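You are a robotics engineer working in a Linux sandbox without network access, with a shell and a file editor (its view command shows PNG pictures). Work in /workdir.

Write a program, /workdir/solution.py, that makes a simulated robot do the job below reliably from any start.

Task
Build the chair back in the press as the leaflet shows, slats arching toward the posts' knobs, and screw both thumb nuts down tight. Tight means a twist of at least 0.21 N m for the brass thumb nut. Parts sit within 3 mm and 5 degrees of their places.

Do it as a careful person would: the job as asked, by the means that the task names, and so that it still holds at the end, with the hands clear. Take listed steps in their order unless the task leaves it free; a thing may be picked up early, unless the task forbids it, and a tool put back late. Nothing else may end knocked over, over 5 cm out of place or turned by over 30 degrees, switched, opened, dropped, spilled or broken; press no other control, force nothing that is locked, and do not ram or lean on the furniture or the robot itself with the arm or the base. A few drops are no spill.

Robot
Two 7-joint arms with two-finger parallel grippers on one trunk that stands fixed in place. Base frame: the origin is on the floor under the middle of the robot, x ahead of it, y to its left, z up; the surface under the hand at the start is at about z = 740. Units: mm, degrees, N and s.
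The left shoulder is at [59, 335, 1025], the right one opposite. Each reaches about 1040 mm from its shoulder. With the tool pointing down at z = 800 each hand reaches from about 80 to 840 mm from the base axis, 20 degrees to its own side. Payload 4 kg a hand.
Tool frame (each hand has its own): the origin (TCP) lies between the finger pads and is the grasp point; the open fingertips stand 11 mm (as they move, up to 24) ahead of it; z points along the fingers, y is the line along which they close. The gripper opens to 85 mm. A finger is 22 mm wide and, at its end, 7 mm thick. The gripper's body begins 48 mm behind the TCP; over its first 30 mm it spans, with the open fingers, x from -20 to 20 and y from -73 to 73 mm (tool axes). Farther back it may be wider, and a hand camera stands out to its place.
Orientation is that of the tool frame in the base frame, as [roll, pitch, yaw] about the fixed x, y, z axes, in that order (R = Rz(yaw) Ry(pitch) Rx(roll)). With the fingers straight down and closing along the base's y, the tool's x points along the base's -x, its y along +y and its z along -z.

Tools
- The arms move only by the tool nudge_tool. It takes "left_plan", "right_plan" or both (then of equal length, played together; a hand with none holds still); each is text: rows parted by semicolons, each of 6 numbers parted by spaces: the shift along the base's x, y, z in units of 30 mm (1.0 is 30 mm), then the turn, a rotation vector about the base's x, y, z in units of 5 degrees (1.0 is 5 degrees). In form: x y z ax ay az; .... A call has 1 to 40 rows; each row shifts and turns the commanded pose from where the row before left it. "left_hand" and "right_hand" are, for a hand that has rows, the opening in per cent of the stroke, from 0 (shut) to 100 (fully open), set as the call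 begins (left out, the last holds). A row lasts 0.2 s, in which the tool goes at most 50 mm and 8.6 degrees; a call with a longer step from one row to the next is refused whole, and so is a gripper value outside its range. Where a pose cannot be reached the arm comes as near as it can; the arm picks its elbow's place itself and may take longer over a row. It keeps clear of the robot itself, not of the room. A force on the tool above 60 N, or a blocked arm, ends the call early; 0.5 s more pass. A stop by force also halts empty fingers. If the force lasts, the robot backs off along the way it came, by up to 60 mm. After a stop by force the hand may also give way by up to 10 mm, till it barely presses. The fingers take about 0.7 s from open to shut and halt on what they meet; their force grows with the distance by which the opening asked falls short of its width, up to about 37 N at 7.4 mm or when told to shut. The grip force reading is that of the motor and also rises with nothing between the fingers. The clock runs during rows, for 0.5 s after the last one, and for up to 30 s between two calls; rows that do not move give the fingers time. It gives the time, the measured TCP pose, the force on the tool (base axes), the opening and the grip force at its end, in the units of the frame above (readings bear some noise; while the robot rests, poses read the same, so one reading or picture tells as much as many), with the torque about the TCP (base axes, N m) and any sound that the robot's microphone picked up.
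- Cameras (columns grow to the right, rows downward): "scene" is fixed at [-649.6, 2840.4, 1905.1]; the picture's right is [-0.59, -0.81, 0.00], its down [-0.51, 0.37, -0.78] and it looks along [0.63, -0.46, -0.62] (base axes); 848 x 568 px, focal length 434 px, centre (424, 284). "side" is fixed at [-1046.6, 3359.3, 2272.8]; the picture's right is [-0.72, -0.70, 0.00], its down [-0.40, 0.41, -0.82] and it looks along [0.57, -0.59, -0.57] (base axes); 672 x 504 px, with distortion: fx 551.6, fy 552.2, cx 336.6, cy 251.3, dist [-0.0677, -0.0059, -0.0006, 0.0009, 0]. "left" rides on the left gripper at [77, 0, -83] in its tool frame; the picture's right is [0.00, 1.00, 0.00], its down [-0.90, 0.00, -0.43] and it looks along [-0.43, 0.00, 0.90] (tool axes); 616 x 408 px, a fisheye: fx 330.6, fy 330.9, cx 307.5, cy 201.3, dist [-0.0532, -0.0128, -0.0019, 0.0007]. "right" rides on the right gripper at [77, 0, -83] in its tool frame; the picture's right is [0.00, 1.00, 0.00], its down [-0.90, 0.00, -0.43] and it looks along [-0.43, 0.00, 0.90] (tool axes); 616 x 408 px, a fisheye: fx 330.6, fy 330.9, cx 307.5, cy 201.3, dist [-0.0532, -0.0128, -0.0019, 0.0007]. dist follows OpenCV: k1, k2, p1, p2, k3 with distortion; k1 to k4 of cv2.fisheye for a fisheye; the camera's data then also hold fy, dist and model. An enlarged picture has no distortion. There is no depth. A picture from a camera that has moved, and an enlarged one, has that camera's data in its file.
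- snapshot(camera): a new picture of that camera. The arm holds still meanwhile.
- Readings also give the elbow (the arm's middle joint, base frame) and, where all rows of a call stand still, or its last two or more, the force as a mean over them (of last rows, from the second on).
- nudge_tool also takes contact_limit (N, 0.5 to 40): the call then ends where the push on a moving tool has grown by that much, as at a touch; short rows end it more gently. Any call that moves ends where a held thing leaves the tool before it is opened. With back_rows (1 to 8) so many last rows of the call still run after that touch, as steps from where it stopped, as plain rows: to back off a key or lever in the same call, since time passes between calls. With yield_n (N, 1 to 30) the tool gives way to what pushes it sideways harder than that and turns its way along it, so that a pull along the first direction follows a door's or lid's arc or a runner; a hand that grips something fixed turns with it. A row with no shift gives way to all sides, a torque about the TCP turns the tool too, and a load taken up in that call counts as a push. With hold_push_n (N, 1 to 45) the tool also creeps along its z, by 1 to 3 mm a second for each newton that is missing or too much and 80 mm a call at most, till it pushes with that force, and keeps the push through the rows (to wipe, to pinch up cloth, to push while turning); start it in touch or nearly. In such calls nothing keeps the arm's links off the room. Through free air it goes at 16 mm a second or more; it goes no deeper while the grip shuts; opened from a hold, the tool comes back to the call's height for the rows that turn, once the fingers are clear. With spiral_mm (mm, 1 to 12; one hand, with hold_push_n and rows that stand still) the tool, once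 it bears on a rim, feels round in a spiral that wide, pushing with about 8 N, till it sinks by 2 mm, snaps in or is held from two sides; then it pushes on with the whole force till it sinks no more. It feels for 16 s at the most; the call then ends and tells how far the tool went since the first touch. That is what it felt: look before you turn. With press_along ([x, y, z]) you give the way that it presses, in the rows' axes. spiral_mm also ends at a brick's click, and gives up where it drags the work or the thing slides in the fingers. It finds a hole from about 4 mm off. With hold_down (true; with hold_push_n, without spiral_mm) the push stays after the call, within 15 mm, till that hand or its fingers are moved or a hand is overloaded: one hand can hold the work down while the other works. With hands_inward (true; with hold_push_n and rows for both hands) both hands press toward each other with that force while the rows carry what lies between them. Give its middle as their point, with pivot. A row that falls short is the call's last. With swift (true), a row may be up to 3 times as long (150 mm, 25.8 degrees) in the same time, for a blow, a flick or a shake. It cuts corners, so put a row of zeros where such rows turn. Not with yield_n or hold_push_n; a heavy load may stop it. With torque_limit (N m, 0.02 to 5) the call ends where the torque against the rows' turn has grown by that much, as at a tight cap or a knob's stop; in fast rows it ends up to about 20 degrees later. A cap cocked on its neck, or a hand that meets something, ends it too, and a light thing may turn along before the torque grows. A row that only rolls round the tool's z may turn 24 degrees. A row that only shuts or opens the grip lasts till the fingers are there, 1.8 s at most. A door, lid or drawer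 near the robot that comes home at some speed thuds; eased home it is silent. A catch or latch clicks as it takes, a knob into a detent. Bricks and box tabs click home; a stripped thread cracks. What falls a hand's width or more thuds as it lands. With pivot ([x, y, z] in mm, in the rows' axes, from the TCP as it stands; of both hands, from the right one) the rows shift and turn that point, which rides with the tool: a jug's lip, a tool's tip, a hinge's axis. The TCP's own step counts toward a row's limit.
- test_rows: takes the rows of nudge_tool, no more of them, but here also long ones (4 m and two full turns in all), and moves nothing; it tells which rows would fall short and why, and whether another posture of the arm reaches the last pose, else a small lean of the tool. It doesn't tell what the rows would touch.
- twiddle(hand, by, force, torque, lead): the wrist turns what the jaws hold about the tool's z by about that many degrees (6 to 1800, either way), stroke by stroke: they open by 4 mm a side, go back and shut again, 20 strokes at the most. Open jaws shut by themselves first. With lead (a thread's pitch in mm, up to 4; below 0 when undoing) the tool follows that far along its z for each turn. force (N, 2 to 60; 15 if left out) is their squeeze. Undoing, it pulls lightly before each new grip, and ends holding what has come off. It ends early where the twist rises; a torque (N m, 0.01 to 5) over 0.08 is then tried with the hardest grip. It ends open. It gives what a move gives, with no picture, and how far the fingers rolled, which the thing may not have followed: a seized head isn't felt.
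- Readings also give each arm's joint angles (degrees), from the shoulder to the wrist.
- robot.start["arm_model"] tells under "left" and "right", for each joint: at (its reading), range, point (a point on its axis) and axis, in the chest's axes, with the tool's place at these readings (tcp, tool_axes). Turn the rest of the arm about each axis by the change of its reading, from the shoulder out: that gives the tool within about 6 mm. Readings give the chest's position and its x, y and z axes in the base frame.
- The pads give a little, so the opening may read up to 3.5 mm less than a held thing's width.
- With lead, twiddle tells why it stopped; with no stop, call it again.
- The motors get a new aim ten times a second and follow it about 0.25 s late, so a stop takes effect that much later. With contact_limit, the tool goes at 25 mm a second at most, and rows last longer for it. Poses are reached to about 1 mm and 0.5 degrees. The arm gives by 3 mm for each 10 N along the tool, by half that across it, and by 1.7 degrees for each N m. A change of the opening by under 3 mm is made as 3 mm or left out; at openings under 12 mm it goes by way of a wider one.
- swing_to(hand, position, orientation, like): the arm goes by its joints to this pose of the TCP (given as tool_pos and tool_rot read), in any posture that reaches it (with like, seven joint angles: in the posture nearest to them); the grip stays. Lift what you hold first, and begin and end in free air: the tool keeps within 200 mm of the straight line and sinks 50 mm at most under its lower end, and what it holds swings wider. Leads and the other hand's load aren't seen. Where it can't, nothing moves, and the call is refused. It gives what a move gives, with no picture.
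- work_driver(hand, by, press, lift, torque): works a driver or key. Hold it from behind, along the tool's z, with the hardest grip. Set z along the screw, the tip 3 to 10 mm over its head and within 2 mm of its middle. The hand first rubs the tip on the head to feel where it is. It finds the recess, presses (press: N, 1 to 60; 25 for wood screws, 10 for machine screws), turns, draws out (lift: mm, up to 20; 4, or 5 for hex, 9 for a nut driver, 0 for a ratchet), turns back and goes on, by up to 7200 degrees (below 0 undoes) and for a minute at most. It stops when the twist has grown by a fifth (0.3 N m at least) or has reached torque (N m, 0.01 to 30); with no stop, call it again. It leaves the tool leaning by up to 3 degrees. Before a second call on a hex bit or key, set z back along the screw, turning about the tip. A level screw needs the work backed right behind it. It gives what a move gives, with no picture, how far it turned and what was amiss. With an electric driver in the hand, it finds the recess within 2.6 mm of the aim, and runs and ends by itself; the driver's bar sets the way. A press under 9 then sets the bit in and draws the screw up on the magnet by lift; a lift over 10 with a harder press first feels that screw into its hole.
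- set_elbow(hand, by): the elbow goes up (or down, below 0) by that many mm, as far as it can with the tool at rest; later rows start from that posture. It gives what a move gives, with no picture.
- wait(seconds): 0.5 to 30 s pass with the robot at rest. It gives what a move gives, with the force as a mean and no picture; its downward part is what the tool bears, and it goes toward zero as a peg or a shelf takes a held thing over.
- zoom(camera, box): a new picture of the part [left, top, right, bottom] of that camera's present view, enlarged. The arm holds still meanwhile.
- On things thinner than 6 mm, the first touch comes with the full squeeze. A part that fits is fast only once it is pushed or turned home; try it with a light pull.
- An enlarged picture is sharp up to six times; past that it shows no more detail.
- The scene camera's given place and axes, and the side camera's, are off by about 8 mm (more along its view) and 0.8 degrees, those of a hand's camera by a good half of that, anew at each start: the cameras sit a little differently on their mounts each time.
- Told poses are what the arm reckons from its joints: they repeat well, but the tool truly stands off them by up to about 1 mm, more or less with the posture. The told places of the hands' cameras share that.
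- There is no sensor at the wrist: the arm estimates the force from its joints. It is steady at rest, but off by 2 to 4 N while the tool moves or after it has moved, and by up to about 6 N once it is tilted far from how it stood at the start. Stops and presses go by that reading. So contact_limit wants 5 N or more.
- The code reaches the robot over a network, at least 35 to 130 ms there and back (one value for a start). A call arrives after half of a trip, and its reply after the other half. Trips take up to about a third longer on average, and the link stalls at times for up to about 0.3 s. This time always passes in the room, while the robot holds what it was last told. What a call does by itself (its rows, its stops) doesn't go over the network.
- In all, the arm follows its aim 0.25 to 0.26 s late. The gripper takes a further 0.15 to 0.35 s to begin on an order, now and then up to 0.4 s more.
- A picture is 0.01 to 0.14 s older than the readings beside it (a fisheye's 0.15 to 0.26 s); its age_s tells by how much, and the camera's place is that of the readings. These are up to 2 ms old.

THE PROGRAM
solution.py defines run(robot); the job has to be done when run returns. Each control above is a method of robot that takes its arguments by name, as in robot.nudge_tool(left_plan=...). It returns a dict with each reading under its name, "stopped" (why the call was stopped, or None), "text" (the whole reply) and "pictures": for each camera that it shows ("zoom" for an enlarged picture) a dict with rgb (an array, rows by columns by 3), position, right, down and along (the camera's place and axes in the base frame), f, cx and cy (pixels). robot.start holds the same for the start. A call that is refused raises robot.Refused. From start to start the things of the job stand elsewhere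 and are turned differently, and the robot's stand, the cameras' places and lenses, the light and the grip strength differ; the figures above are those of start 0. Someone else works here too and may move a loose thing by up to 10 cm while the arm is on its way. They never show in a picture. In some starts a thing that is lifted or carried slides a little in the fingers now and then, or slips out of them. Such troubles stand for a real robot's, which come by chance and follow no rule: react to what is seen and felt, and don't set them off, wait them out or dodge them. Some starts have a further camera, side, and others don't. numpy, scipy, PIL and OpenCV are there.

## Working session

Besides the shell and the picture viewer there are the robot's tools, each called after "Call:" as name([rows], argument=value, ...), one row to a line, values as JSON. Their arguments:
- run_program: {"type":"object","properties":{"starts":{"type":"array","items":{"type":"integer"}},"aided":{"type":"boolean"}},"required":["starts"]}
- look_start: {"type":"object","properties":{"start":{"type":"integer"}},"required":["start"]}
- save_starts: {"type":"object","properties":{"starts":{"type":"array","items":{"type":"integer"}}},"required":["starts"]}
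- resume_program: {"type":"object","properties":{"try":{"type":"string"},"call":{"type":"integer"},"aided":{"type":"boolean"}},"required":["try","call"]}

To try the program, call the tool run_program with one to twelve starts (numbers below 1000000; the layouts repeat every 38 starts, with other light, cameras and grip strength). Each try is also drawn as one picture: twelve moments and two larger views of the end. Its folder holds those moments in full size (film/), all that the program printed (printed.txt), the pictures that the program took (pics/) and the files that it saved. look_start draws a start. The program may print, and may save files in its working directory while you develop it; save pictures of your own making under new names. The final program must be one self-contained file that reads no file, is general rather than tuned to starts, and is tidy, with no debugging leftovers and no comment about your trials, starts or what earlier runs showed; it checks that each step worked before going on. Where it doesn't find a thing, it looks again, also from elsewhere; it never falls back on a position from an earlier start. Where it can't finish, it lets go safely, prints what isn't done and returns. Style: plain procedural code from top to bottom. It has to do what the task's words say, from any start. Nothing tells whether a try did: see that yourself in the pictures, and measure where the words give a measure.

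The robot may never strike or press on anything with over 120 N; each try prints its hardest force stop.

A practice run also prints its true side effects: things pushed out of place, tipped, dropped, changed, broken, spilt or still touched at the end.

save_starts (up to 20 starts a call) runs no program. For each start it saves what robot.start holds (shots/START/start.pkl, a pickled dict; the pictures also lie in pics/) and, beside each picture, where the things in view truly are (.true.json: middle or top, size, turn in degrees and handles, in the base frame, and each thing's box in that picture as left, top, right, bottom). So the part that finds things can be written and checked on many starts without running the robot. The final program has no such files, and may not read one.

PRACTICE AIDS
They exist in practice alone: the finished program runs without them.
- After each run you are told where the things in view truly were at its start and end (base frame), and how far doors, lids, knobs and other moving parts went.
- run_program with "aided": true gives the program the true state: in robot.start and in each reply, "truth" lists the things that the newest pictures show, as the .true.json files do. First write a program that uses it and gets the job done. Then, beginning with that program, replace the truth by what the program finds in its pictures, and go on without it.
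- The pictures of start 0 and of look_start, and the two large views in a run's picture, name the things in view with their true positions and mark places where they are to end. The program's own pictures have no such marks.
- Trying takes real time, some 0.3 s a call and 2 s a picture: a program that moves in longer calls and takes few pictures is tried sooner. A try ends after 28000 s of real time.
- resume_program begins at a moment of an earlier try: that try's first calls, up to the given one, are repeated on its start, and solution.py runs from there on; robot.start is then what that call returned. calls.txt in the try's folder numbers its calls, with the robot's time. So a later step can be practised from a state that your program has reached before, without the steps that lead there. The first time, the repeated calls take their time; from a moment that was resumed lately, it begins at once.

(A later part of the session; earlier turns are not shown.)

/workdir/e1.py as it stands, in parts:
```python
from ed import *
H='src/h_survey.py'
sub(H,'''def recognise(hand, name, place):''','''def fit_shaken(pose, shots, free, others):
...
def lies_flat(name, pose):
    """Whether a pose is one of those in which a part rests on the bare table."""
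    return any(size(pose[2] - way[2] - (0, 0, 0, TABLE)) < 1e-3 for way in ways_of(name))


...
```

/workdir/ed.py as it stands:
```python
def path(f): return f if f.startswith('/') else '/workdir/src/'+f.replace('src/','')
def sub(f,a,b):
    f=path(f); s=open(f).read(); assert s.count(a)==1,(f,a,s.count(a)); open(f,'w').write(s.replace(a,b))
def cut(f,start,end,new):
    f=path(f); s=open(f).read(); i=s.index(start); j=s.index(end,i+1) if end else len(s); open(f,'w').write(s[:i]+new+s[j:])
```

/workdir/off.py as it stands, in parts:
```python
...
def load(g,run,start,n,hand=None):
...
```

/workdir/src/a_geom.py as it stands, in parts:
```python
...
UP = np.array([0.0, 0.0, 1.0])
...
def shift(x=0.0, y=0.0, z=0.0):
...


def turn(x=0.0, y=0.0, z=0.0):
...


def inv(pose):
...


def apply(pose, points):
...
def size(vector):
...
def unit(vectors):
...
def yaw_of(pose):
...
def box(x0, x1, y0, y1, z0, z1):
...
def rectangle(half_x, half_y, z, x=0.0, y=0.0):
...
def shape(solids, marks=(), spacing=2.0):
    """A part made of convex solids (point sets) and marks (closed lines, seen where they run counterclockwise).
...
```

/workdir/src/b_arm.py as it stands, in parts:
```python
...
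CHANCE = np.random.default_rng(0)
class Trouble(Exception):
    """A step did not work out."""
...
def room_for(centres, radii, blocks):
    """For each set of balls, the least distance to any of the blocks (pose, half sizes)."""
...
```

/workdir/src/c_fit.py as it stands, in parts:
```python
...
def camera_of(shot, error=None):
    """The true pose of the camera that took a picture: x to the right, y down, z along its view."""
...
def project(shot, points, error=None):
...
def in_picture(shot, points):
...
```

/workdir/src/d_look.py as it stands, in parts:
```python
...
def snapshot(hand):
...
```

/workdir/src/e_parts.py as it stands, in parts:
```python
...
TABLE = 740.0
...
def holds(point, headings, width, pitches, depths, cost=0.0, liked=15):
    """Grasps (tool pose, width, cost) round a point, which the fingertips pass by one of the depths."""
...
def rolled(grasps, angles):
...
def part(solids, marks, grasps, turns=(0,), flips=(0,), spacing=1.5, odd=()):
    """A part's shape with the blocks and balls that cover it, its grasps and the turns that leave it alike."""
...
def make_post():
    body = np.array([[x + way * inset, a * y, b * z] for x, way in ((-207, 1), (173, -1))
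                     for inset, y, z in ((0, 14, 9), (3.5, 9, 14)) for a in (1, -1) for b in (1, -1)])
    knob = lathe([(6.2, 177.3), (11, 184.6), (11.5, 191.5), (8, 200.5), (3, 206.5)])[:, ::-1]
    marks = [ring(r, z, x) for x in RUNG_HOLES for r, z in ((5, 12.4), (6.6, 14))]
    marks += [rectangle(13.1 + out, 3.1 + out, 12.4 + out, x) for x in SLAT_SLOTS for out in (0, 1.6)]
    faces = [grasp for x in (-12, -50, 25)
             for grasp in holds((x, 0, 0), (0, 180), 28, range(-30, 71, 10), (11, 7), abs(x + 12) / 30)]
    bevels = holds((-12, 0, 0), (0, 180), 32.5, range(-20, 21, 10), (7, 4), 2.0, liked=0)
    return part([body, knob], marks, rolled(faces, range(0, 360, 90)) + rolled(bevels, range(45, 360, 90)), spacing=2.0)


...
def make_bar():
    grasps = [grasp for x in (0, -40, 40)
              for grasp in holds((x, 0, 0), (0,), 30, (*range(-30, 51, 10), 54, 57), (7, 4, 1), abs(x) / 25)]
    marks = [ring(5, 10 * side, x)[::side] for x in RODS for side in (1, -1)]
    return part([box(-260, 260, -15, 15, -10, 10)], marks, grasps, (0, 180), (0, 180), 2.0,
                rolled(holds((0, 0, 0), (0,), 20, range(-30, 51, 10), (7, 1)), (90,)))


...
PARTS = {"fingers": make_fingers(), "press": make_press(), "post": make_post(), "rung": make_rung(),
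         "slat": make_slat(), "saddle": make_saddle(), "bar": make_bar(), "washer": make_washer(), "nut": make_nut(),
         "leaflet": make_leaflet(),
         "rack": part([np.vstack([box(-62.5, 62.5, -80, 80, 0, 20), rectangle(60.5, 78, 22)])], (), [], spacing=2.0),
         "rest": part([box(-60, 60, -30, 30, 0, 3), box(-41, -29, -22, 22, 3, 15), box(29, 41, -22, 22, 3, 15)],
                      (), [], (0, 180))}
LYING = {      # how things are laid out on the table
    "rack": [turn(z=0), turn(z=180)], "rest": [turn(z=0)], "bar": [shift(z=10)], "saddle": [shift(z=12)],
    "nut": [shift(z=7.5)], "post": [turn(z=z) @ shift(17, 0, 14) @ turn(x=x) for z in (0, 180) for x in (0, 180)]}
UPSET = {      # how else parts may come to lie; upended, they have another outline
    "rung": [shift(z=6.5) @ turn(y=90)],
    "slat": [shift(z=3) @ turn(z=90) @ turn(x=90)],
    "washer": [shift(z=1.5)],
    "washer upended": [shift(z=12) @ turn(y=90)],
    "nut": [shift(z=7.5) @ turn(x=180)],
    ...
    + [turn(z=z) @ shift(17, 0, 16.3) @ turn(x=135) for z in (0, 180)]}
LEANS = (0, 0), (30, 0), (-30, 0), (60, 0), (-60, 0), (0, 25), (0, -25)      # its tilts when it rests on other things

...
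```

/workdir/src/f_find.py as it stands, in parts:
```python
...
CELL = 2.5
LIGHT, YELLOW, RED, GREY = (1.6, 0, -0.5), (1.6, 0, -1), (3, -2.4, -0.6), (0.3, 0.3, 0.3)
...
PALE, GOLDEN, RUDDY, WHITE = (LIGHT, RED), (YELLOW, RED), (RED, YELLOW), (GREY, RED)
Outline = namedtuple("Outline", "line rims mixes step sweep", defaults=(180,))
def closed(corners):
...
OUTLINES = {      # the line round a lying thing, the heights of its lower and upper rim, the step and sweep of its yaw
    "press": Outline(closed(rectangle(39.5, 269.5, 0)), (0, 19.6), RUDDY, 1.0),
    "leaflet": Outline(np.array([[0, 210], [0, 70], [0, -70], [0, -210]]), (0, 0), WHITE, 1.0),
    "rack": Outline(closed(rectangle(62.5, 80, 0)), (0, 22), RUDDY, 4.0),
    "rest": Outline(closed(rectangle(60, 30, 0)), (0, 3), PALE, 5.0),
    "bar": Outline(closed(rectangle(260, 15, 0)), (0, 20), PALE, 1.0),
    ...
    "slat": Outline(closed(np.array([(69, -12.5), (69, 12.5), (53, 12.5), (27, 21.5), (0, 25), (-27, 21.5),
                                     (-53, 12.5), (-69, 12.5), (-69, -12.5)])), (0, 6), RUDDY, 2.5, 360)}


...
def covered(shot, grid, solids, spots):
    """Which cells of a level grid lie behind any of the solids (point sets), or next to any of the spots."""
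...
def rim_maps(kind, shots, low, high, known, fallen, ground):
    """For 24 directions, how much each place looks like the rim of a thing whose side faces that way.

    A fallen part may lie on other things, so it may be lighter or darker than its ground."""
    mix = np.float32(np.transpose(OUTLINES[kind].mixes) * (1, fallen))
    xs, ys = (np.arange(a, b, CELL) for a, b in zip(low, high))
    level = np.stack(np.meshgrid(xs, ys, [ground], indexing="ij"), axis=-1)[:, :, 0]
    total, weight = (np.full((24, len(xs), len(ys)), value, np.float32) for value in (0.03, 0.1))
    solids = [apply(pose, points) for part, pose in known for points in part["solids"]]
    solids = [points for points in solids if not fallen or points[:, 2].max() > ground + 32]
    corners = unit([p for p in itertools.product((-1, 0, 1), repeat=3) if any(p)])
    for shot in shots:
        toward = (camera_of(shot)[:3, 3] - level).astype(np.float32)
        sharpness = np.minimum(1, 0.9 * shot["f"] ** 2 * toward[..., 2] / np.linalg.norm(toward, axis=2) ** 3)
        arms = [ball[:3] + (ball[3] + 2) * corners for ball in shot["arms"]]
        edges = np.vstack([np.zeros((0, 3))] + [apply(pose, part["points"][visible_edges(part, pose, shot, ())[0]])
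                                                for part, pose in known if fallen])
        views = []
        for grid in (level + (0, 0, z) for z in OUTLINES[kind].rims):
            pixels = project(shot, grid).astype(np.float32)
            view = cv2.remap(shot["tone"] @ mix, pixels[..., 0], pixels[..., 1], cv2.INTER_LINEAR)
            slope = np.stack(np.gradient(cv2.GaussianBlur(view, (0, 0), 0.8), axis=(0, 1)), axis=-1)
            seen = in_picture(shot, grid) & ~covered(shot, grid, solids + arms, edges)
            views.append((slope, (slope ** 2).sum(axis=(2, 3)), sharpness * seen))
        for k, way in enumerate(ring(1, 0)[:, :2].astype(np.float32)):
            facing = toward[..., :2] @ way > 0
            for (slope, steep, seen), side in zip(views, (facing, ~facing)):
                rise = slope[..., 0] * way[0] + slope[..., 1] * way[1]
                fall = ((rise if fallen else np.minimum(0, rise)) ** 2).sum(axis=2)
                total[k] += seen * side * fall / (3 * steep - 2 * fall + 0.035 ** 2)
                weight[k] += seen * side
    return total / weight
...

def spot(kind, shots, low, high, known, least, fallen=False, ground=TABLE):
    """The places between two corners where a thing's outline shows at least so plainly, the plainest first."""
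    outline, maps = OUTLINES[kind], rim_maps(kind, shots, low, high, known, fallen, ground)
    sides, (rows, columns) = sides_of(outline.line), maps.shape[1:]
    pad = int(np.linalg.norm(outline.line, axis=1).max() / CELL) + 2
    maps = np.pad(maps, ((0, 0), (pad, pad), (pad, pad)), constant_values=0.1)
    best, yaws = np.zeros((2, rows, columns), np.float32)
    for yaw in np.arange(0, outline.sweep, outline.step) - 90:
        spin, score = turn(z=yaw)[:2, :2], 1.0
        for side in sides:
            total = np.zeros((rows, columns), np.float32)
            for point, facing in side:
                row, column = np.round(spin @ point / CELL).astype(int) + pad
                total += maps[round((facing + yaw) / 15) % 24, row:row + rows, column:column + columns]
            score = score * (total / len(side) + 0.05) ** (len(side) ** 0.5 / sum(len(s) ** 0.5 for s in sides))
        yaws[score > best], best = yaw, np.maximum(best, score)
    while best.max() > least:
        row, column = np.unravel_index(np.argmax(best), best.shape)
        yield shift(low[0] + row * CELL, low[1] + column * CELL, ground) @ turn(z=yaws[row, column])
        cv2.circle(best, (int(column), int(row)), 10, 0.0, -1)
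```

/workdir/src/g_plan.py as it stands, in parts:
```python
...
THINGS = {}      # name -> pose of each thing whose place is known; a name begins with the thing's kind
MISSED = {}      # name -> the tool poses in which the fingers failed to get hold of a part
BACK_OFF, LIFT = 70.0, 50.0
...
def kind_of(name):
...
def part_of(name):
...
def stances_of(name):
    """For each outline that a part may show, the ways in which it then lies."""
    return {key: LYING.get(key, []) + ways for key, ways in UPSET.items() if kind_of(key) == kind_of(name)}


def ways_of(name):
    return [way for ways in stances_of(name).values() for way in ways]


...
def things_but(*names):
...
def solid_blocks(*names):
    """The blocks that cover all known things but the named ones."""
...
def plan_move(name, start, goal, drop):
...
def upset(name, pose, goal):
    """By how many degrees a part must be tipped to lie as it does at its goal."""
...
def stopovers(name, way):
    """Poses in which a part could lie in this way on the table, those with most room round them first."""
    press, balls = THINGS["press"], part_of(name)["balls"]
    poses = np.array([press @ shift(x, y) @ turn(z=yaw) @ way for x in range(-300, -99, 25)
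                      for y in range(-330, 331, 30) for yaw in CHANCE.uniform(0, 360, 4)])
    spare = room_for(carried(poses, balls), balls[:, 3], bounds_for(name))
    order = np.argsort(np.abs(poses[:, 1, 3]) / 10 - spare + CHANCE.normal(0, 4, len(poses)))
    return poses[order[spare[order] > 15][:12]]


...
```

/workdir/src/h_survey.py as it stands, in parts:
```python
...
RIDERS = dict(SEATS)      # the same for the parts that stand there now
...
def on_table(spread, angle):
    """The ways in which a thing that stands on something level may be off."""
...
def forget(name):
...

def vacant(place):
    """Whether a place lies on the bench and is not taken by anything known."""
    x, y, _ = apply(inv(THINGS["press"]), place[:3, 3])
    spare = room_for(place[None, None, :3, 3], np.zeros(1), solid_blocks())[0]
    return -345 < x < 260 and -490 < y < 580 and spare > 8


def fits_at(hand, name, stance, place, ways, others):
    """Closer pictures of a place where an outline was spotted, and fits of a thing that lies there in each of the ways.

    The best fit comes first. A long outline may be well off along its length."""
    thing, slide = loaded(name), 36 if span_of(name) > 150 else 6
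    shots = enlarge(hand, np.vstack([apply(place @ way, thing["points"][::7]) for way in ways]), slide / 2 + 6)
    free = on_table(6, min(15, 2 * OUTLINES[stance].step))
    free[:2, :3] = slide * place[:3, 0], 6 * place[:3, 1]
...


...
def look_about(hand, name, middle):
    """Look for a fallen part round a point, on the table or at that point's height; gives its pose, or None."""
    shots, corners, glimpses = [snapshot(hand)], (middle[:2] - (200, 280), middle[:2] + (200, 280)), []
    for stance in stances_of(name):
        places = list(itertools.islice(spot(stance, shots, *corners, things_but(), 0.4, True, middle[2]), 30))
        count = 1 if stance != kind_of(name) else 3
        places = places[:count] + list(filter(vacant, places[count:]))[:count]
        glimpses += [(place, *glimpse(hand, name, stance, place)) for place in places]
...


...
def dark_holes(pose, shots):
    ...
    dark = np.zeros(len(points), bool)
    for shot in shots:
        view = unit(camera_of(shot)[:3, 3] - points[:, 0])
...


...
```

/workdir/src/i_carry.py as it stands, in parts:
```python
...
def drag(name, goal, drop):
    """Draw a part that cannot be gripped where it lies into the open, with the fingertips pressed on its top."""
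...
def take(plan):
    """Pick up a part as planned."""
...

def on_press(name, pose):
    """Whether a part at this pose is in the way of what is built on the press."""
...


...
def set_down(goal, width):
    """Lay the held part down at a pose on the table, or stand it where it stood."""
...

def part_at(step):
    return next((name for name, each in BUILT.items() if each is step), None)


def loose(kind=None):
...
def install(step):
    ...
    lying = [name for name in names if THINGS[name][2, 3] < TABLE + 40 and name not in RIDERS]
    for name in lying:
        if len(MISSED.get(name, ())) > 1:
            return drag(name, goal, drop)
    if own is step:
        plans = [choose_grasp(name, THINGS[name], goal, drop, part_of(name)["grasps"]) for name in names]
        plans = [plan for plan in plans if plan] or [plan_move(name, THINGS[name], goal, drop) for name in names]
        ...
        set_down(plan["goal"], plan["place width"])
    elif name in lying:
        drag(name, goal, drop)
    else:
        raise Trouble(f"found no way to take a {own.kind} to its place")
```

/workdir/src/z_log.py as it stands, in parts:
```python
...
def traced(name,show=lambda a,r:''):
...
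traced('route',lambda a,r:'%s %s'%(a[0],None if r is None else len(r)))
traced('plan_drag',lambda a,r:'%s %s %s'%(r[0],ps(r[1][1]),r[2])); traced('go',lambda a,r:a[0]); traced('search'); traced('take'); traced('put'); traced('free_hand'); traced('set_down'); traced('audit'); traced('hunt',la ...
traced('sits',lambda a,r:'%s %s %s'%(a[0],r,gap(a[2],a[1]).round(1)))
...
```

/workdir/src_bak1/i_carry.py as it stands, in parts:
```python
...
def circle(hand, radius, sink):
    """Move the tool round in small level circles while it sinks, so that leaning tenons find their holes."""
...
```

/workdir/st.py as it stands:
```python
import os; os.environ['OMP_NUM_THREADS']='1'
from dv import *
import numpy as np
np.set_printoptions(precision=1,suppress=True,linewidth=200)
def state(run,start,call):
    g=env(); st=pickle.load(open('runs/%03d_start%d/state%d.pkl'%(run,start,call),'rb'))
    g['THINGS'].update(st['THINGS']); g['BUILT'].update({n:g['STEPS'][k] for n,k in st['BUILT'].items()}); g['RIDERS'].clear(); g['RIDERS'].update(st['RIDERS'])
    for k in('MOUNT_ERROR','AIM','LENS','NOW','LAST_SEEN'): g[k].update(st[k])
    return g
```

View /workdir/v/a.png

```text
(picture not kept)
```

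```bash
cd /workdir && cat src/c_fit.py
```

```text
# ---------------------------------------------------------------- fitting shapes to pictures

MOUNT_ERROR = {"left": np.zeros(6), "right": np.zeros(6)}
SURE = 0.45      # how sure a fit must be to count


def camera_of(shot, error=None):
    """The true pose of the camera that took a picture: x to the right, y down, z along its view."""
    error = MOUNT_ERROR[shot["hand"]] if error is None else error
    return shot["told"] @ frame(error[:3], error[3:])


def project(shot, points, error=None):
    local = apply(inv(camera_of(shot, error)), points)
    if shot.get("model") != "fisheye":
        return local[..., :2] / np.maximum(local[..., 2:], 1.0) * shot["f"] + (shot["cx"], shot["cy"])
    radius = np.maximum(np.hypot(local[..., 0], local[..., 1]), 1e-9)
    angle = np.minimum(np.arctan2(radius, local[..., 2]), 1.5)
    bent = angle * np.polyval(np.r_[shot["dist"][::-1], 1.0], angle ** 2)
    return local[..., :2] * (bent / radius)[..., None] * (shot["f"], shot["fy"]) + (shot["cx"], shot["cy"])


def in_picture(shot, points):
    pixels, ahead = project(shot, points), unit(apply(inv(camera_of(shot)), points))[..., 2]
    return ((pixels > 3) & (pixels < np.array(shot["size"]) - 4)).all(axis=-1) & (ahead > 0.55)


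def hidden(points, eye, things):
    """Which of the points cannot be seen from the eye for the things (shape, pose) in between."""
    out = np.zeros(len(points), bool)
    starts = points + 3.0 * unit(eye - points)
    for part, pose in things:
        back = inv(pose)
        start, end = apply(back, starts), apply(back, eye)
        for planes in part["planes"]:
            near = start @ planes[:, :3].T + planes[:, 3] + 0.05
            far = end @ planes[:, :3].T + planes[:, 3] + 0.05
            cross = near / np.where(np.abs(near - far) < 1e-9, 1e-9, near - far)
            enter = np.where(near > 0, np.where(far > 0, 2.0, cross), 0.0).max(axis=1)
            leave = np.where((near <= 0) & (far > 0), cross, 1.0).min(axis=1)
            out |= enter < leave
    return out


def behind(points, eye, balls):
    """Which of the points lie behind any of the balls (x, y, z, radius), seen from the eye."""
    ahead = unit(points - eye) @ (balls[:, :3] - eye).T
    passed = ((balls[:, :3] - eye) ** 2).sum(axis=1) - ahead ** 2 < balls[:, 3] ** 2
    return (passed & (ahead > 0) & (ahead < np.linalg.norm(points - eye, axis=1)[:, None])).any(axis=1)


def visible_edges(part, pose, shot, others):
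    """Indices of the part's edge samples that should show in the picture, and how plainly each should."""
    eye = camera_of(shot)[:3, 3]
    view = unit(apply(inv(pose), eye) - part["points"])
    one, two = (view * part["one"]).sum(axis=1), (view * part["two"]).sum(axis=1)
    outline = (one > 0) != (two > 0)
    crease = part["sharp"] & (np.minimum(one, two) > 0.12)
    index = np.flatnonzero((outline | crease) & (np.abs((view * part["along"]).sum(axis=1)) < 0.995))
    points = apply(pose, part["points"][index])
    clear = in_picture(shot, points) & ~behind(points, eye, shot["arms"])
    index = index[clear][~hidden(points[clear], eye, [(part, pose)] + list(others))]
    return index, np.select([outline[index], one[index] == two[index]], [1.0, 0.5], 0.15)


def edge_profiles(part, pose, shot, others, reach):
    """How much the picture looks like an edge at offsets (mm) across each visible edge sample."""
    index, plain = visible_edges(part, pose, shot, others)
    if len(index) < 3:
        return None
    points = apply(pose, part["points"][index])
    pixels = project(shot, points)
    along = unit(project(shot, points + 0.3 * part["along"][index] @ pose[:3, :3].T) - pixels)
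    across = along[:, ::-1] * (1, -1)
    ray = points - camera_of(shot)[:3, 3]
    aside = unit(np.cross(ray, part["along"][index] @ pose[:3, :3].T))
    scale = np.abs(((project(shot, points + aside) - pixels) * across).sum(axis=1))
    pitch = max(0.7 / np.median(scale), reach / 60)
    offsets = np.arange(-np.ceil(reach / pitch) - 4, np.ceil(reach / pitch) + 5) * pitch
    line = pixels[:, None] + across[:, None] * (offsets[None] * scale[:, None])[..., None]
    colour = 0.0
    for slide in (-1.2, -0.6, 0.0, 0.6, 1.2):
        spot = (line + along[:, None] * np.maximum(1.0, 0.5 * scale)[:, None, None] * slide).astype(np.float32)
        colour = colour + cv2.remap(shot["tone"], spot[..., 0], spot[..., 1], cv2.INTER_LINEAR,
                                    borderMode=cv2.BORDER_REPLICATE) / 5
    slope = np.linalg.norm(gaussian_filter1d(colour, 1.2, axis=1, order=1), axis=2)
    peak = (slope[:, 1:-1] > slope[:, :-2]) & (slope[:, 1:-1] >= slope[:, 2:])
    rows, columns = np.nonzero(peak)
    before, here, after = (slope[rows, columns + k] for k in range(3))
    where = offsets[columns + 1] + pitch * 0.5 * (before - after) / (before - 2 * here + after)
    strength = here ** 2 / (here ** 2 + 0.03 ** 2)
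    keep = strength > 0.05
    return {"shot": shot, "local": part["points"][index], "pixels": pixels, "across": across / scale[:, None],
            "rows": rows[keep], "where": where[keep], "strength": strength[keep], "pitch": pitch, "plain": plain}


def offsets_of(profile, pose, error=None):
    """How far (mm) each sample would move across its edge with the part at this pose."""
    moved = project(profile["shot"], apply(pose, profile["local"]), error) - profile["pixels"]
    return (moved * profile["across"]).sum(axis=1)


def pull_of(profile, offsets, width):
    """For each sample, the way to the best edge near its offset and how much that edge counts."""
    away = profile["where"] - offsets[profile["rows"]]
    weight = profile["strength"] * np.exp(-0.5 * (away / max(width, 0.8 * profile["pitch"])) ** 2)
    order = np.argsort(weight)
    way, best = np.zeros(len(offsets)), np.zeros(len(offsets))
    way[profile["rows"][order]], best[profile["rows"][order]] = away[order], weight[order]
    return way, best


def scan(profiles, slopes, steps, width):
    """The edge support at each of many small steps of the pose."""
    support = np.zeros(len(steps))
    for profile, slope in zip(profiles, slopes):
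        cell = max(width, profile["pitch"]) / 2
        half = int(np.abs(profile["where"]).max(initial=1.0) / cell) + 6
        table = np.zeros((len(slope), 2 * half + 1), np.float32)
        for k in range(-4, 5):
            column = np.round(profile["where"] / cell).astype(int) + k
            value = profile["strength"] * np.exp(-0.125 * (column - profile["where"] / cell) ** 2)
            np.maximum.at(table, (profile["rows"], column + half), value)
        some = np.arange(0, len(slope), 1 + len(slope) // 400)
        column = np.clip(np.round(slope[some] @ steps.T / cell).astype(int) + half, 0, 2 * half)
        support += table[some[:, None], column].sum(axis=0) * len(slope) / len(some)
    return support


def fit(part, pose, shots, free, others=(), scanned=3):
    """Fit a part's pose to pictures; gives the pose, how sure it is (0 to 1) and the evidence in all.

    `free` holds the ways in which the pose may be off: rows of shift and turn in base axes, each
    as long as the largest error expected. The first `scanned` of them are searched through. The
    first two are shifts, and it is sure only if the edges that fix either of them were found."""
    free = np.array(free, float)
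    total = np.zeros(len(free))
    for width in (None, 0.6, 0.35, 0.2):
        reach = 2.5
        if width is None:
            corners = part["points"]
            spans = np.array([np.linalg.norm(apply(nudged(pose, way), corners) - apply(pose, corners), axis=1).max()
                              for way in free[:scanned]])
            reach = max(reach, size(spans))
        profiles = [p for p in (edge_profiles(part, pose, shot, others, reach) for shot in shots) if p]
        if not profiles:
            return pose, 0.0, -np.inf
        slopes = [np.array([offsets_of(p, nudged(pose, 0.01 * way)) * 100 for way in free]).T for p in profiles]
        step = np.zeros(len(free))
        if width is None:
            width = max(0.5, float(spans.prod() / 1200) ** (1 / scanned))
            axes = [np.linspace(-1, 1, 2 * int(np.ceil(span / width)) + 1) for span in spans]
            steps = np.zeros((int(np.prod([len(a) for a in axes])), len(free)))
            steps[:, :scanned] = np.array(np.meshgrid(*axes)).reshape(scanned, -1).T
            support = scan(profiles, slopes, steps, width)
            step = steps[np.argmax(support * (1 - 0.03 * (steps ** 2).sum(axis=1)))]
        for _ in range(6):
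            pulls = [pull_of(p, slope @ step, width) for p, slope in zip(profiles, slopes)]
            way, weight = np.hstack([w for w, _ in pulls]), np.hstack([w for _, w in pulls])
            slope = np.vstack(slopes)
            step = step + np.linalg.solve(slope.T @ (slope * weight[:, None]) + 2 * np.eye(len(free)),
                                          slope.T @ (way * weight) - 2 * (total + step))
        pose, total = nudged(pose, step @ free), total + step
    found = np.hstack([pull_of(p, slope @ step, 0.5)[1] for p, slope in zip(profiles, slopes)])
    plain = np.hstack([p["plain"] for p in profiles])
    fixing = np.vstack(slopes)[:, :2] / np.linalg.norm(free[:2, :3], axis=1).clip(1) * np.sqrt(plain)[:, None]
    shares = np.linalg.solve(fixing.T @ fixing + 2 * np.eye(2), fixing.T @ (fixing * found[:, None]) + np.eye(2))
    return pose, float(np.linalg.eigvals(shares).real.min()), float((found - 0.35) @ plain)


def fit_near_or_far(part, pose, shots, ways, others):
    """Fit a part that is most likely close to the pose; `ways` gives the ways for a spread (mm)."""
    near, far = (fit(part, pose, shots, ways(spread), others) for spread in (4, 13))
    return far if far[1] > SURE and far[2] > near[2] + 0.1 * abs(near[2]) + 6 else near
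```

```bash
cd /workdir && cp -r src src_bak8 && cat > e10.py <<'E'
from ed import *
sub('e_parts','''LEANS = (0, 0)''','''BALANCED = {      # how a part that has fallen may be left standing; it is never set down like that
    "slat on edge": [shift(z=12.5) @ turn(y=-90), shift(z=25.1) @ turn(y=90)],
    "slat on end": [shift(z=69) @ turn(z=z) for z in range(0, 360, 30)],
    "rung on end": [shift(z=69)]}
LEANS = (0, 0)''')
sub('e_parts','''    return part([body, knob], marks, rolled(faces, range(0, 360, 90)) + rolled(bevels, range(45, 360, 90)), spacing=2.0)''',
'''    return part([body, knob], marks, rolled(faces, range(0, 360, 90)) + rolled(bevels, range(45, 360, 90)), spacing=2.0,
                odd=rolled(holds((-12, 0, 0), (0, 180), 28, range(-20, 21, 10), (-1,), liked=0), range(0, 360, 90)))''')
sub('e_parts','''    return part([box(-260, 260, -15, 15, -10, 10)], marks, grasps, (0, 180), (0, 180), 2.0,
                rolled(holds((0, 0, 0), (0,), 20, range(-30, 51, 10), (7, 1)), (90,)))''',
'''    odd = rolled(holds((0, 0, 0), (0,), 20, range(-30, 51, 10), (7, 1)), (90,))
    odd += holds((0, 0, 0), (0,), 30, range(-20, 21, 10), (-4.2,), liked=0)
    return part([box(-260, 260, -15, 15, -10, 10)], marks, grasps, (0, 180), (0, 180), 2.0, odd)''')
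sub('f_find','''                                     (-53, 12.5), (-69, 12.5), (-69, -12.5)])), (0, 6), RUDDY, 2.5, 360)}
''','''                                     (-53, 12.5), (-69, 12.5), (-69, -12.5)])), (0, 6), RUDDY, 2.5, 360),
    "slat on edge": Outline(closed(rectangle(69, 3, 0)), (2, 32), RUDDY, 2.5)}
UPRIGHTS = {"rung on end": (YELLOW, 11), "slat on end": (RED, 27)}      # the mix of tones, and how far aside it ends


def level_grid(low, high, height):
    xs, ys = (np.arange(a, b, CELL) for a, b in zip(low, high))
    return np.stack(np.meshgrid(xs, ys, [height], indexing="ij"), axis=-1)[:, :, 0]


def view_of(shot, grid, mix):
    """The tones, in a mix, that a picture shows at the points of a grid."""
    pixels = project(shot, grid).astype(np.float32)
    return cv2.remap(shot["tone"] @ np.float32(mix), pixels[..., 0], pixels[..., 1], cv2.INTER_LINEAR)


def arm_solids(shot):
    corners = unit([p for p in itertools.product((-1, 0, 1), repeat=3) if any(p)])
    return [ball[:3] + (ball[3] + 2) * corners for ball in shot["arms"]]
''')
sub('f_find','''    mix = np.float32(np.transpose(OUTLINES[kind].mixes) * (1, fallen))
    xs, ys = (np.arange(a, b, CELL) for a, b in zip(low, high))
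    level = np.stack(np.meshgrid(xs, ys, [ground], indexing="ij"), axis=-1)[:, :, 0]
    total, weight = (np.full((24, len(xs), len(ys)), value, np.float32) for value in (0.03, 0.1))
''','''    mix, level = np.transpose(OUTLINES[kind].mixes) * (1, fallen), level_grid(low, high, ground)
    total, weight = (np.full((24, *level.shape[:2]), value, np.float32) for value in (0.03, 0.1))
''')
sub('f_find','''    corners = unit([p for p in itertools.product((-1, 0, 1), repeat=3) if any(p)])
    for shot in shots:''','''    for shot in shots:''')
sub('f_find','''        arms = [ball[:3] + (ball[3] + 2) * corners for ball in shot["arms"]]
''','')
sub('f_find','''            pixels = project(shot, grid).astype(np.float32)
            view = cv2.remap(shot["tone"] @ mix, pixels[..., 0], pixels[..., 1], cv2.INTER_LINEAR)
            slope = np.stack(np.gradient(cv2.GaussianBlur(view, (0, 0), 0.8), axis=(0, 1)), axis=-1)
            seen = in_picture(shot, grid) & ~covered(shot, grid, solids + arms, edges)
''','''            slope = np.stack(np.gradient(cv2.GaussianBlur(view_of(shot, grid, mix), (0, 0), 0.8), axis=(0, 1)), axis=-1)
            seen = in_picture(shot, grid) & ~covered(shot, grid, solids + arm_solids(shot), edges)
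''')
sub('f_find','''def spot(kind,''','''def peaks(scores, yaws, low, least, ground):
    """The places on a level grid where the scores peak above the least, the highest first."""
    while scores.max() > least:
        row, column = np.unravel_index(np.argmax(scores), scores.shape)
        yield shift(low[0] + row * CELL, low[1] + column * CELL, ground) @ turn(z=yaws[row, column])
        cv2.circle(scores, (int(column), int(row)), 10, 0.0, -1)


def spot(kind,''')
sub('f_find','''    while best.max() > least:
        row, column = np.unravel_index(np.argmax(best), best.shape)
        yield shift(low[0] + row * CELL, low[1] + column * CELL, ground) @ turn(z=yaws[row, column])
        cv2.circle(best, (int(column), int(row)), 10, 0.0, -1)
''','''    return peaks(best, yaws, low, least, ground)


def spot_upright(kind, shot, low, high, known, least):
    """The places between two corners where something slim seems to stand on end, the plainest first."""
    (mix, reach), level, scores = UPRIGHTS[kind], level_grid(low, high, TABLE), []
    aside = reach * unit(np.cross(camera_of(shot)[:3, 3] - level, UP))
    solids = arm_solids(shot) + [apply(pose, points) for part, pose in known for points in part["solids"]
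                                 if part is not PARTS["rack"] and part is not PARTS["press"]]
    for grid in (level + z * UP for z in range(3, 139, 12)):
        middle, *sides = (view_of(shot, grid + side * aside, mix) for side in (0, 1, -1))
        seen = in_picture(shot, grid) & ~covered(shot, grid, solids, np.zeros((0, 3)))
        scores.append(np.where(seen, np.clip((middle - np.max(sides, axis=0)) / 0.5, 0, 1), 0.25))
    scores = cv2.GaussianBlur(np.float32(np.mean(scores, axis=0)), (0, 0), 0.8)
    return peaks(scores, 0 * scores, low, least, TABLE)
''')
sub('g_plan','''    return {key: LYING.get(key, []) + ways for key, ways in UPSET.items() if kind_of(key) == kind_of(name)}


def ways_of(name):
    return [way for ways in stances_of(name).values() for way in ways]
''','''    return {key: LYING.get(key, []) + ways for key, ways in (UPSET | BALANCED).items() if kind_of(key) == kind_of(name)}


def ways_of(name):
    """The ways in which a part lies steadily."""
    return [way for key, ways in stances_of(name).items() if key not in BALANCED for way in ways]
''')
sub('g_plan','''for yaw in CHANCE.uniform(0, 360, 4)])''','''for yaw in (*CHANCE.uniform(0, 360, 4), 90, -90)])''')
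sub('h_survey','''def vacant(place):
    """Whether a place lies on the bench and is not taken by anything known."""
    x, y, _ = apply(inv(THINGS["press"]), place[:3, 3])
    spare = room_for(place[None, None, :3, 3], np.zeros(1), solid_blocks())[0]
    return -345 < x < 260 and -490 < y < 580 and spare > 8
''','''def on_bench(place):
    """Whether a place lies in the part of the bench that belongs to this job."""
    x, y, _ = apply(inv(THINGS["press"]), place[:3, 3])
    return -365 < x < 330 and -490 < y < 580


def vacant(place):
    """Whether a place lies on the bench and is not taken by anything known."""
    return on_bench(place) and room_for(place[None, None, :3, 3], np.zeros(1), solid_blocks())[0] > 8
''')
sub('h_survey','''    free = on_table(6, min(15, 2 * OUTLINES[stance].step))''','''    free = on_table(6, 15 if stance in UPRIGHTS else min(15, 2 * OUTLINES[stance].step))''')
sub('h_survey','''    return any(size(pose[2] - way[2] - (0, 0, 0, TABLE)) < 1e-3 for way in ways_of(name))''',
'''    return any(size(pose[2] - way[2] - (0, 0, 0, TABLE)) < 1e-3 for ways in stances_of(name).values() for way in ways)''')
sub('h_survey','''    shots, corners, glimpses = [snapshot(hand)], (middle[:2] - (200, 280), middle[:2] + (200, 280)), []
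    for stance in stances_of(name):
        places = list(itertools.islice(spot(stance, shots, *corners, things_but(), 0.4, True, middle[2]), 30))
        count = 1 if stance != kind_of(name) else 3
''','''    shot, corners, glimpses = snapshot(hand), (middle[:2] - (200, 280), middle[:2] + (200, 280)), []
    for stance in stances_of(name):
        places = (spot_upright(stance, shot, *corners, things_but(), 0.6) if stance in UPRIGHTS else
                  spot(stance, [shot], *corners, things_but(), 0.4, True, middle[2]))
        places, count = list(filter(on_bench, itertools.islice(places, 30))), 1 if stance != kind_of(name) else 3
''')
sub('i_carry','''def on_press(name, pose):''','''def on_press(name, pose):''')
sub('i_carry','''def part_at(step):''','''def make_room(name):
    """Lay a loose part aside that is in the way of the fingers at the named one; tells whether there was one."""
    def distance(other, pose):
        blocks = [(pose @ place, half) for place, half in part_of(other)["blocks"]]
        return room_for(points[None], np.zeros(len(points)), blocks)[0]

    points = apply(THINGS[name], part_of(name)["points"][::3])
    others = [other for other in loose() if other != name and kind_of(other) in UPSET and other not in RIDERS]
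    for apart_by, other in sorted((distance(other, THINGS[other]), other) for other in others):
        way = min(ways_of(other), key=lambda way: upset(other, way, THINGS[other]))
        for pose in stopovers(other, way) if apart_by < 25 else ():
            if distance(other, pose) > 45 and (plan := plan_move(other, THINGS[other], pose, LIFT)):
                take(plan)
                set_down(plan["goal"], plan["place width"])
                MISSED.pop(name, None)
                forget(name)
                return True
    return False


def part_at(step):''')
sub('i_carry','''    for name in lying:
        if len(MISSED.get(name, ())) > 1:
''','''    for name in lying:
        if name in MISSED and make_room(name):
            return
        if len(MISSED.get(name, ())) > 1:
''')
sub('i_carry','''    elif name in lying:
        drag(name, goal, drop)
    else:
        raise Trouble(f"found no way to take a {own.kind} to its place")''','''    elif not make_room(name):
        if name not in lying:
            raise Trouble(f"found no way to take a {own.kind} to its place")
        drag(name, goal, drop)''')
sub('z_log',"traced('go',","traced('make_room',lambda a,r:str(r)); traced('go',")
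E
python3 e10.py; python3 fin.py; cat dv.py | head -20
```

```text
unused top: ['run']
2337 lines; longest 120
['print(f"Setback with {len(BUILT)} of {len(STEPS)} parts in place: {trouble}.")', 'print(f"Not done: {\', \'.join([*left, \'tightening the nuts\'])} ({trouble}).")', 'print("The chair back is in the press and both thumb nuts are tight.")']
import pickle,glob,sys,os
def load(files):
    g={}
    exec('\n'.join(open(f).read() for f in files),g)
    return g
def draw(g,shot,things,sc=1,others=(),gam=.8):
    import numpy as np,cv2
    im=(255*(shot['rgb'][...,::-1]/255.)**gam).astype(np.uint8)
    im=cv2.resize(im,None,fx=sc,fy=sc,interpolation=cv2.INTER_CUBIC)
    for k,(part,pose) in enumerate(things):
        idx=g['visible_edges'](part,pose,shot,[t for j,t in enumerate(things) if j!=k]+list(others))[0]
        uv=(g['project'](shot,g['apply'](pose,part['points'][idx]))+.5)*sc-.5
        for u in uv: cv2.circle(im,(int(u[0]*16),int(u[1]*16)),int(12*max(1,sc*.6)),(255,0,0) if k%2==0 else (0,200,0),-1,cv2.LINE_AA,4)
    return im
def sheet(ims,cols,name='v/a.png',sc=1):
    import numpy as np,cv2
    h=max(i.shape[0] for i in ims); w=max(i.shape[1] for i in ims)
    ims=[np.pad(i,((0,h-i.shape[0]),(0,w-i.shape[1]),(0,0))) for i in ims]
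    while len(ims)%cols: ims.append(ims[0]*0)
    m=np.vstack([np.hstack(ims[i:i+cols]) for i in range(0,len(ims),cols)])
Traceback (most recent call last):
  File "/workdir/e10.py", line 2, in <module>
    sub('e_parts','''LEANS = (0, 0)''','''BALANCED = {      # how a part that has fallen may be left standing; it is never set down like that
    ~~~^^^^^^^^^^^^^^^^^^^^^^^^^^^^^^^^^^^^^^^^^^^^^^^^^^^^^^^^^^^^^^^^^^^^^^^^^^^^^^^^^^^^^^^^^^^^^^^^^^^^^^^^^^^^^^^^^^^^^^^^^^^^^^^^^^^^^^
        "slat on edge": [shift(z=12.5) @ turn(y=-90), shift(z=25.1) @ turn(y=90)],
        ^^^^^^^^^^^^^^^^^^^^^^^^^^^^^^^^^^^^^^^^^^^^^^^^^^^^^^^^^^^^^^^^^^^^^^^^^^
        "slat on end": [shift(z=69) @ turn(z=z) for z in range(0, 360, 30)],
        ^^^^^^^^^^^^^^^^^^^^^^^^^^^^^^^^^^^^^^^^^^^^^^^^^^^^^^^^^^^^^^^^^^^^
        "rung on end": [shift(z=69)]}
        ^^^^^^^^^^^^^^^^^^^^^^^^^^^^^
    LEANS = (0, 0)''')
    ^^^^^^^^^^^^^^^^^^
  File "/workdir/ed.py", line 3, in sub
    f=path(f); s=open(f).read(); assert s.count(a)==1,(f,a,s.count(a)); open(f,'w').write(s.replace(a,b))
                 ~~~~^^^
FileNotFoundError: [Errno 2] No such file or directory: '/workdir/src/e_parts'
```

```bash
cd /workdir && cat ed.py; sed -i -E "s/^sub\('([a-z]_[a-z]+)'/sub('\1.py'/" e10.py && python3 e10.py; python3 fin.py; tail -8 dv.py
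```

```text
def path(f): return f if f.startswith('/') else '/workdir/src/'+f.replace('src/','')
def sub(f,a,b):
    f=path(f); s=open(f).read(); assert s.count(a)==1,(f,a,s.count(a)); open(f,'w').write(s.replace(a,b))
def cut(f,start,end,new):
    f=path(f); s=open(f).read(); i=s.index(start); j=s.index(end,i+1) if end else len(s); open(f,'w').write(s[:i]+new+s[j:])
unused top: ['run']
2402 lines; longest 120
['print(f"Setback with {len(BUILT)} of {len(STEPS)} parts in place: {trouble}.")', 'print(f"Not done: {\', \'.join([*left, \'tightening the nuts\'])} ({trouble}).")', 'print("The chair back is in the press and both thumb nuts are tight.")']
    m=np.vstack([np.hstack(ims[i:i+cols]) for i in range(0,len(ims),cols)])
    if sc!=1: m=cv2.resize(m,None,fx=sc,fy=sc,interpolation=cv2.INTER_AREA)
    cv2.imwrite(name,m)
def env():
    return load(sorted(f for f in glob.glob('src/*.py') if 'z_log' not in f)+['devtruth.py'])
def retone(s):
    import numpy as np,cv2
    return dict(s,tone=np.log(cv2.GaussianBlur(s["rgb"].astype(np.float32), (0, 0), 0.6) + 25.0))
```

```bash
cd /workdir && ls runs/056_start{141,155,154}/state*; cat > t200.py <<'E'
from off import *
import time
def test(run,start,call,name,picnums,true):
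    g=state(run,start,call); globals().update(g); THINGS.pop(name,None)
    for n in picnums:
        shot=load(g,run,start,n); mid=np.array(true[:2]); corners=(mid-(200,280),mid+(200,280))
        for stance in stances_of(name):
            t=time.time()
            places=(spot_upright(stance,shot,*corners,things_but(),0.6) if stance in UPRIGHTS else spot(stance,[shot],*corners,things_but(),0.4,True,TABLE))
            places=list(filter(on_bench,itertools.islice(places,30)))
            print(start,n,stance,len(places),[(int(p[0,3]-true[0]),int(p[1,3]-true[1]),int(yaw_of(p))) for p in places[:4]],'%.1fs'%(time.time()-t))
def last(run,start,after): return min(c for c in (int(f.split('state')[-1][:-4]) for f in glob.glob('runs/%03d_start%d/state*'%(run,start))) if c>=after)
if __name__=='__main__':
    test(56,141,last(56,141,133),'rung 1',[172,199,256,285,311],(571,432))
    test(56,155,last(56,155,100),'rung 2',[138],(574,440))
    test(56,148,317,'slat 0',[373,386,405,428],(446,230))
    test(56,154,492,'slat 1',[394,510,551,575],(597,32))
E
python3 t200.py
```

```text
runs/056_start141/state119.pkl
runs/056_start141/state134.pkl
runs/056_start141/state207.pkl
runs/056_start141/state21.pkl
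runs/056_start141/state260.pkl
runs/056_start141/state284.pkl
runs/056_start141/state89.pkl
runs/056_start154/state121.pkl
runs/056_start154/state138.pkl
runs/056_start154/state185.pkl
runs/056_start154/state20.pkl
runs/056_start154/state204.pkl
runs/056_start154/state258.pkl
runs/056_start154/state291.pkl
runs/056_start154/state322.pkl
runs/056_start154/state341.pkl
runs/056_start154/state394.pkl
runs/056_start154/state492.pkl
runs/056_start154/state750.pkl
runs/056_start154/state89.pkl
runs/056_start155/state101.pkl
runs/056_start155/state154.pkl
runs/056_start155/state180.pkl
runs/056_start155/state190.pkl
runs/056_start155/state192.pkl
runs/056_start155/state20.pkl
runs/056_start155/state87.pkl
141 172 rung 17 [(-182, -125, 85), (-182, -185, -87), (-177, 97, -89), (-180, -215, -85)] 0.1s
141 172 rung on end 2 [(-2, 0, 0), (-60, 60, 0)] 0.1s
141 199 rung 18 [(7, -10, 27), (60, 20, 19), (-177, 82, -89), (-177, 25, -89)] 0.1s
141 199 rung on end 3 [(-2, 0, 0), (-60, 57, 0), (22, 7, 0)] 0.1s
141 256 rung 14 [(47, 107, -89), (-177, 10, 87), (-177, 62, -89), (82, 62, 15)] 0.1s
141 256 rung on end 1 [(-2, 2, 0)] 0.1s
141 285 rung 18 [(5, -57, -85), (80, 55, 12), (47, 100, -89), (7, -85, -85)] 0.1s
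141 285 rung on end 2 [(-2, -2, 0), (0, -27, 0)] 0.1s
141 311 rung 17 [(47, 107, -89), (-185, 75, -89), (-175, 107, -89), (82, 62, 15)] 0.1s
141 311 rung on end 2 [(0, 2, 0), (-22, 107, 0)] 0.1s
155 138 rung 15 [(-177, 140, -89), (-180, -57, 85), (102, 100, 19), (-177, 112, -89)] 0.1s
155 138 rung on end 2 [(10, 0, 0), (-35, 130, 0)] 0.1s
148 373 slat 28 [(90, -95, 89), (-67, 147, -89), (-67, 212, -89), (2, 127, -89)] 0.2s
148 373 slat on edge 28 [(5, 2, -89), (7, 40, 87), (-50, 210, -89), (-52, -140, 85)] 0.1s
148 373 slat on end 4 [(-72, -52, 0), (-72, -25, 0), (0, -5, 0), (-2, -30, 0)] 0.1s
148 386 slat 30 [(10, -7, 87), (170, -35, -92), (92, -97, 89), (170, -67, -97)] 0.2s
148 386 slat on edge 30 [(2, 2, 87), (192, -40, -89), (2, 32, 87), (192, -75, 87)] 0.1s
148 386 slat on end 0 [] 0.1s
148 405 slat 27 [(12, -12, 87), (177, -50, 85), (85, -97, 89), (85, -145, 89)] 0.2s
148 405 slat on edge 30 [(5, -2, 85), (52, 197, 0), (7, 35, 82), (157, -45, 85)] 0.1s
148 405 slat on end 0 [] 0.1s
148 428 slat 23 [(167, -37, -89), (70, -97, -89), (175, -65, 85), (-5, -12, -87)] 0.2s
148 428 slat on edge 27 [(-2, 0, -85), (-2, 45, -89), (172, -152, 85), (150, -40, 85)] 0.1s
148 428 slat on end 3 [(132, 82, 0), (-62, 80, 0), (-87, 72, 0)] 0.1s
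154 394 slat 30 [(-30, 90, -89), (82, 192, 77), (-30, 27, -89), (32, 185, -89)] 0.2s
154 394 slat on edge 30 [(2, 2, -85), (5, -27, -82), (57, 167, -89), (55, -77, -89)] 0.1s
154 394 slat on end 1 [(-7, 37, 0)] 0.1s
154 510 slat 30 [(-32, 87, -89), (-30, -110, -89), (85, 187, 85), (-30, -70, -89)] 0.2s
154 510 slat on edge 30 [(2, 0, -87), (55, 150, -89), (20, 20, -89), (52, 30, 87)] 0.1s
154 510 slat on end 10 [(-5, 52, 0), (-2, 27, 0), (2, -25, 0), (0, 0, 0)] 0.1s
154 551 slat 30 [(-30, 92, -89), (32, 185, -92), (82, 190, 77), (40, -105, 87)] 0.2s
154 551 slat on edge 30 [(2, -2, -87), (-10, -45, -89), (-10, 20, -89), (60, 177, -89)] 0.1s
154 551 slat on end 3 [(102, -252, 0), (-200, 160, 0), (117, -277, 0)] 0.1s
154 575 slat 30 [(85, 47, -89), (52, -100, 89), (85, -80, -89), (12, 2, -87)] 0.2s
154 575 slat on edge 30 [(7, 2, -82), (42, 47, -89), (42, 102, -89), (80, 12, -89)] 0.1s
154 575 slat on end 1 [(-200, -80, 0)] 0.1s
```

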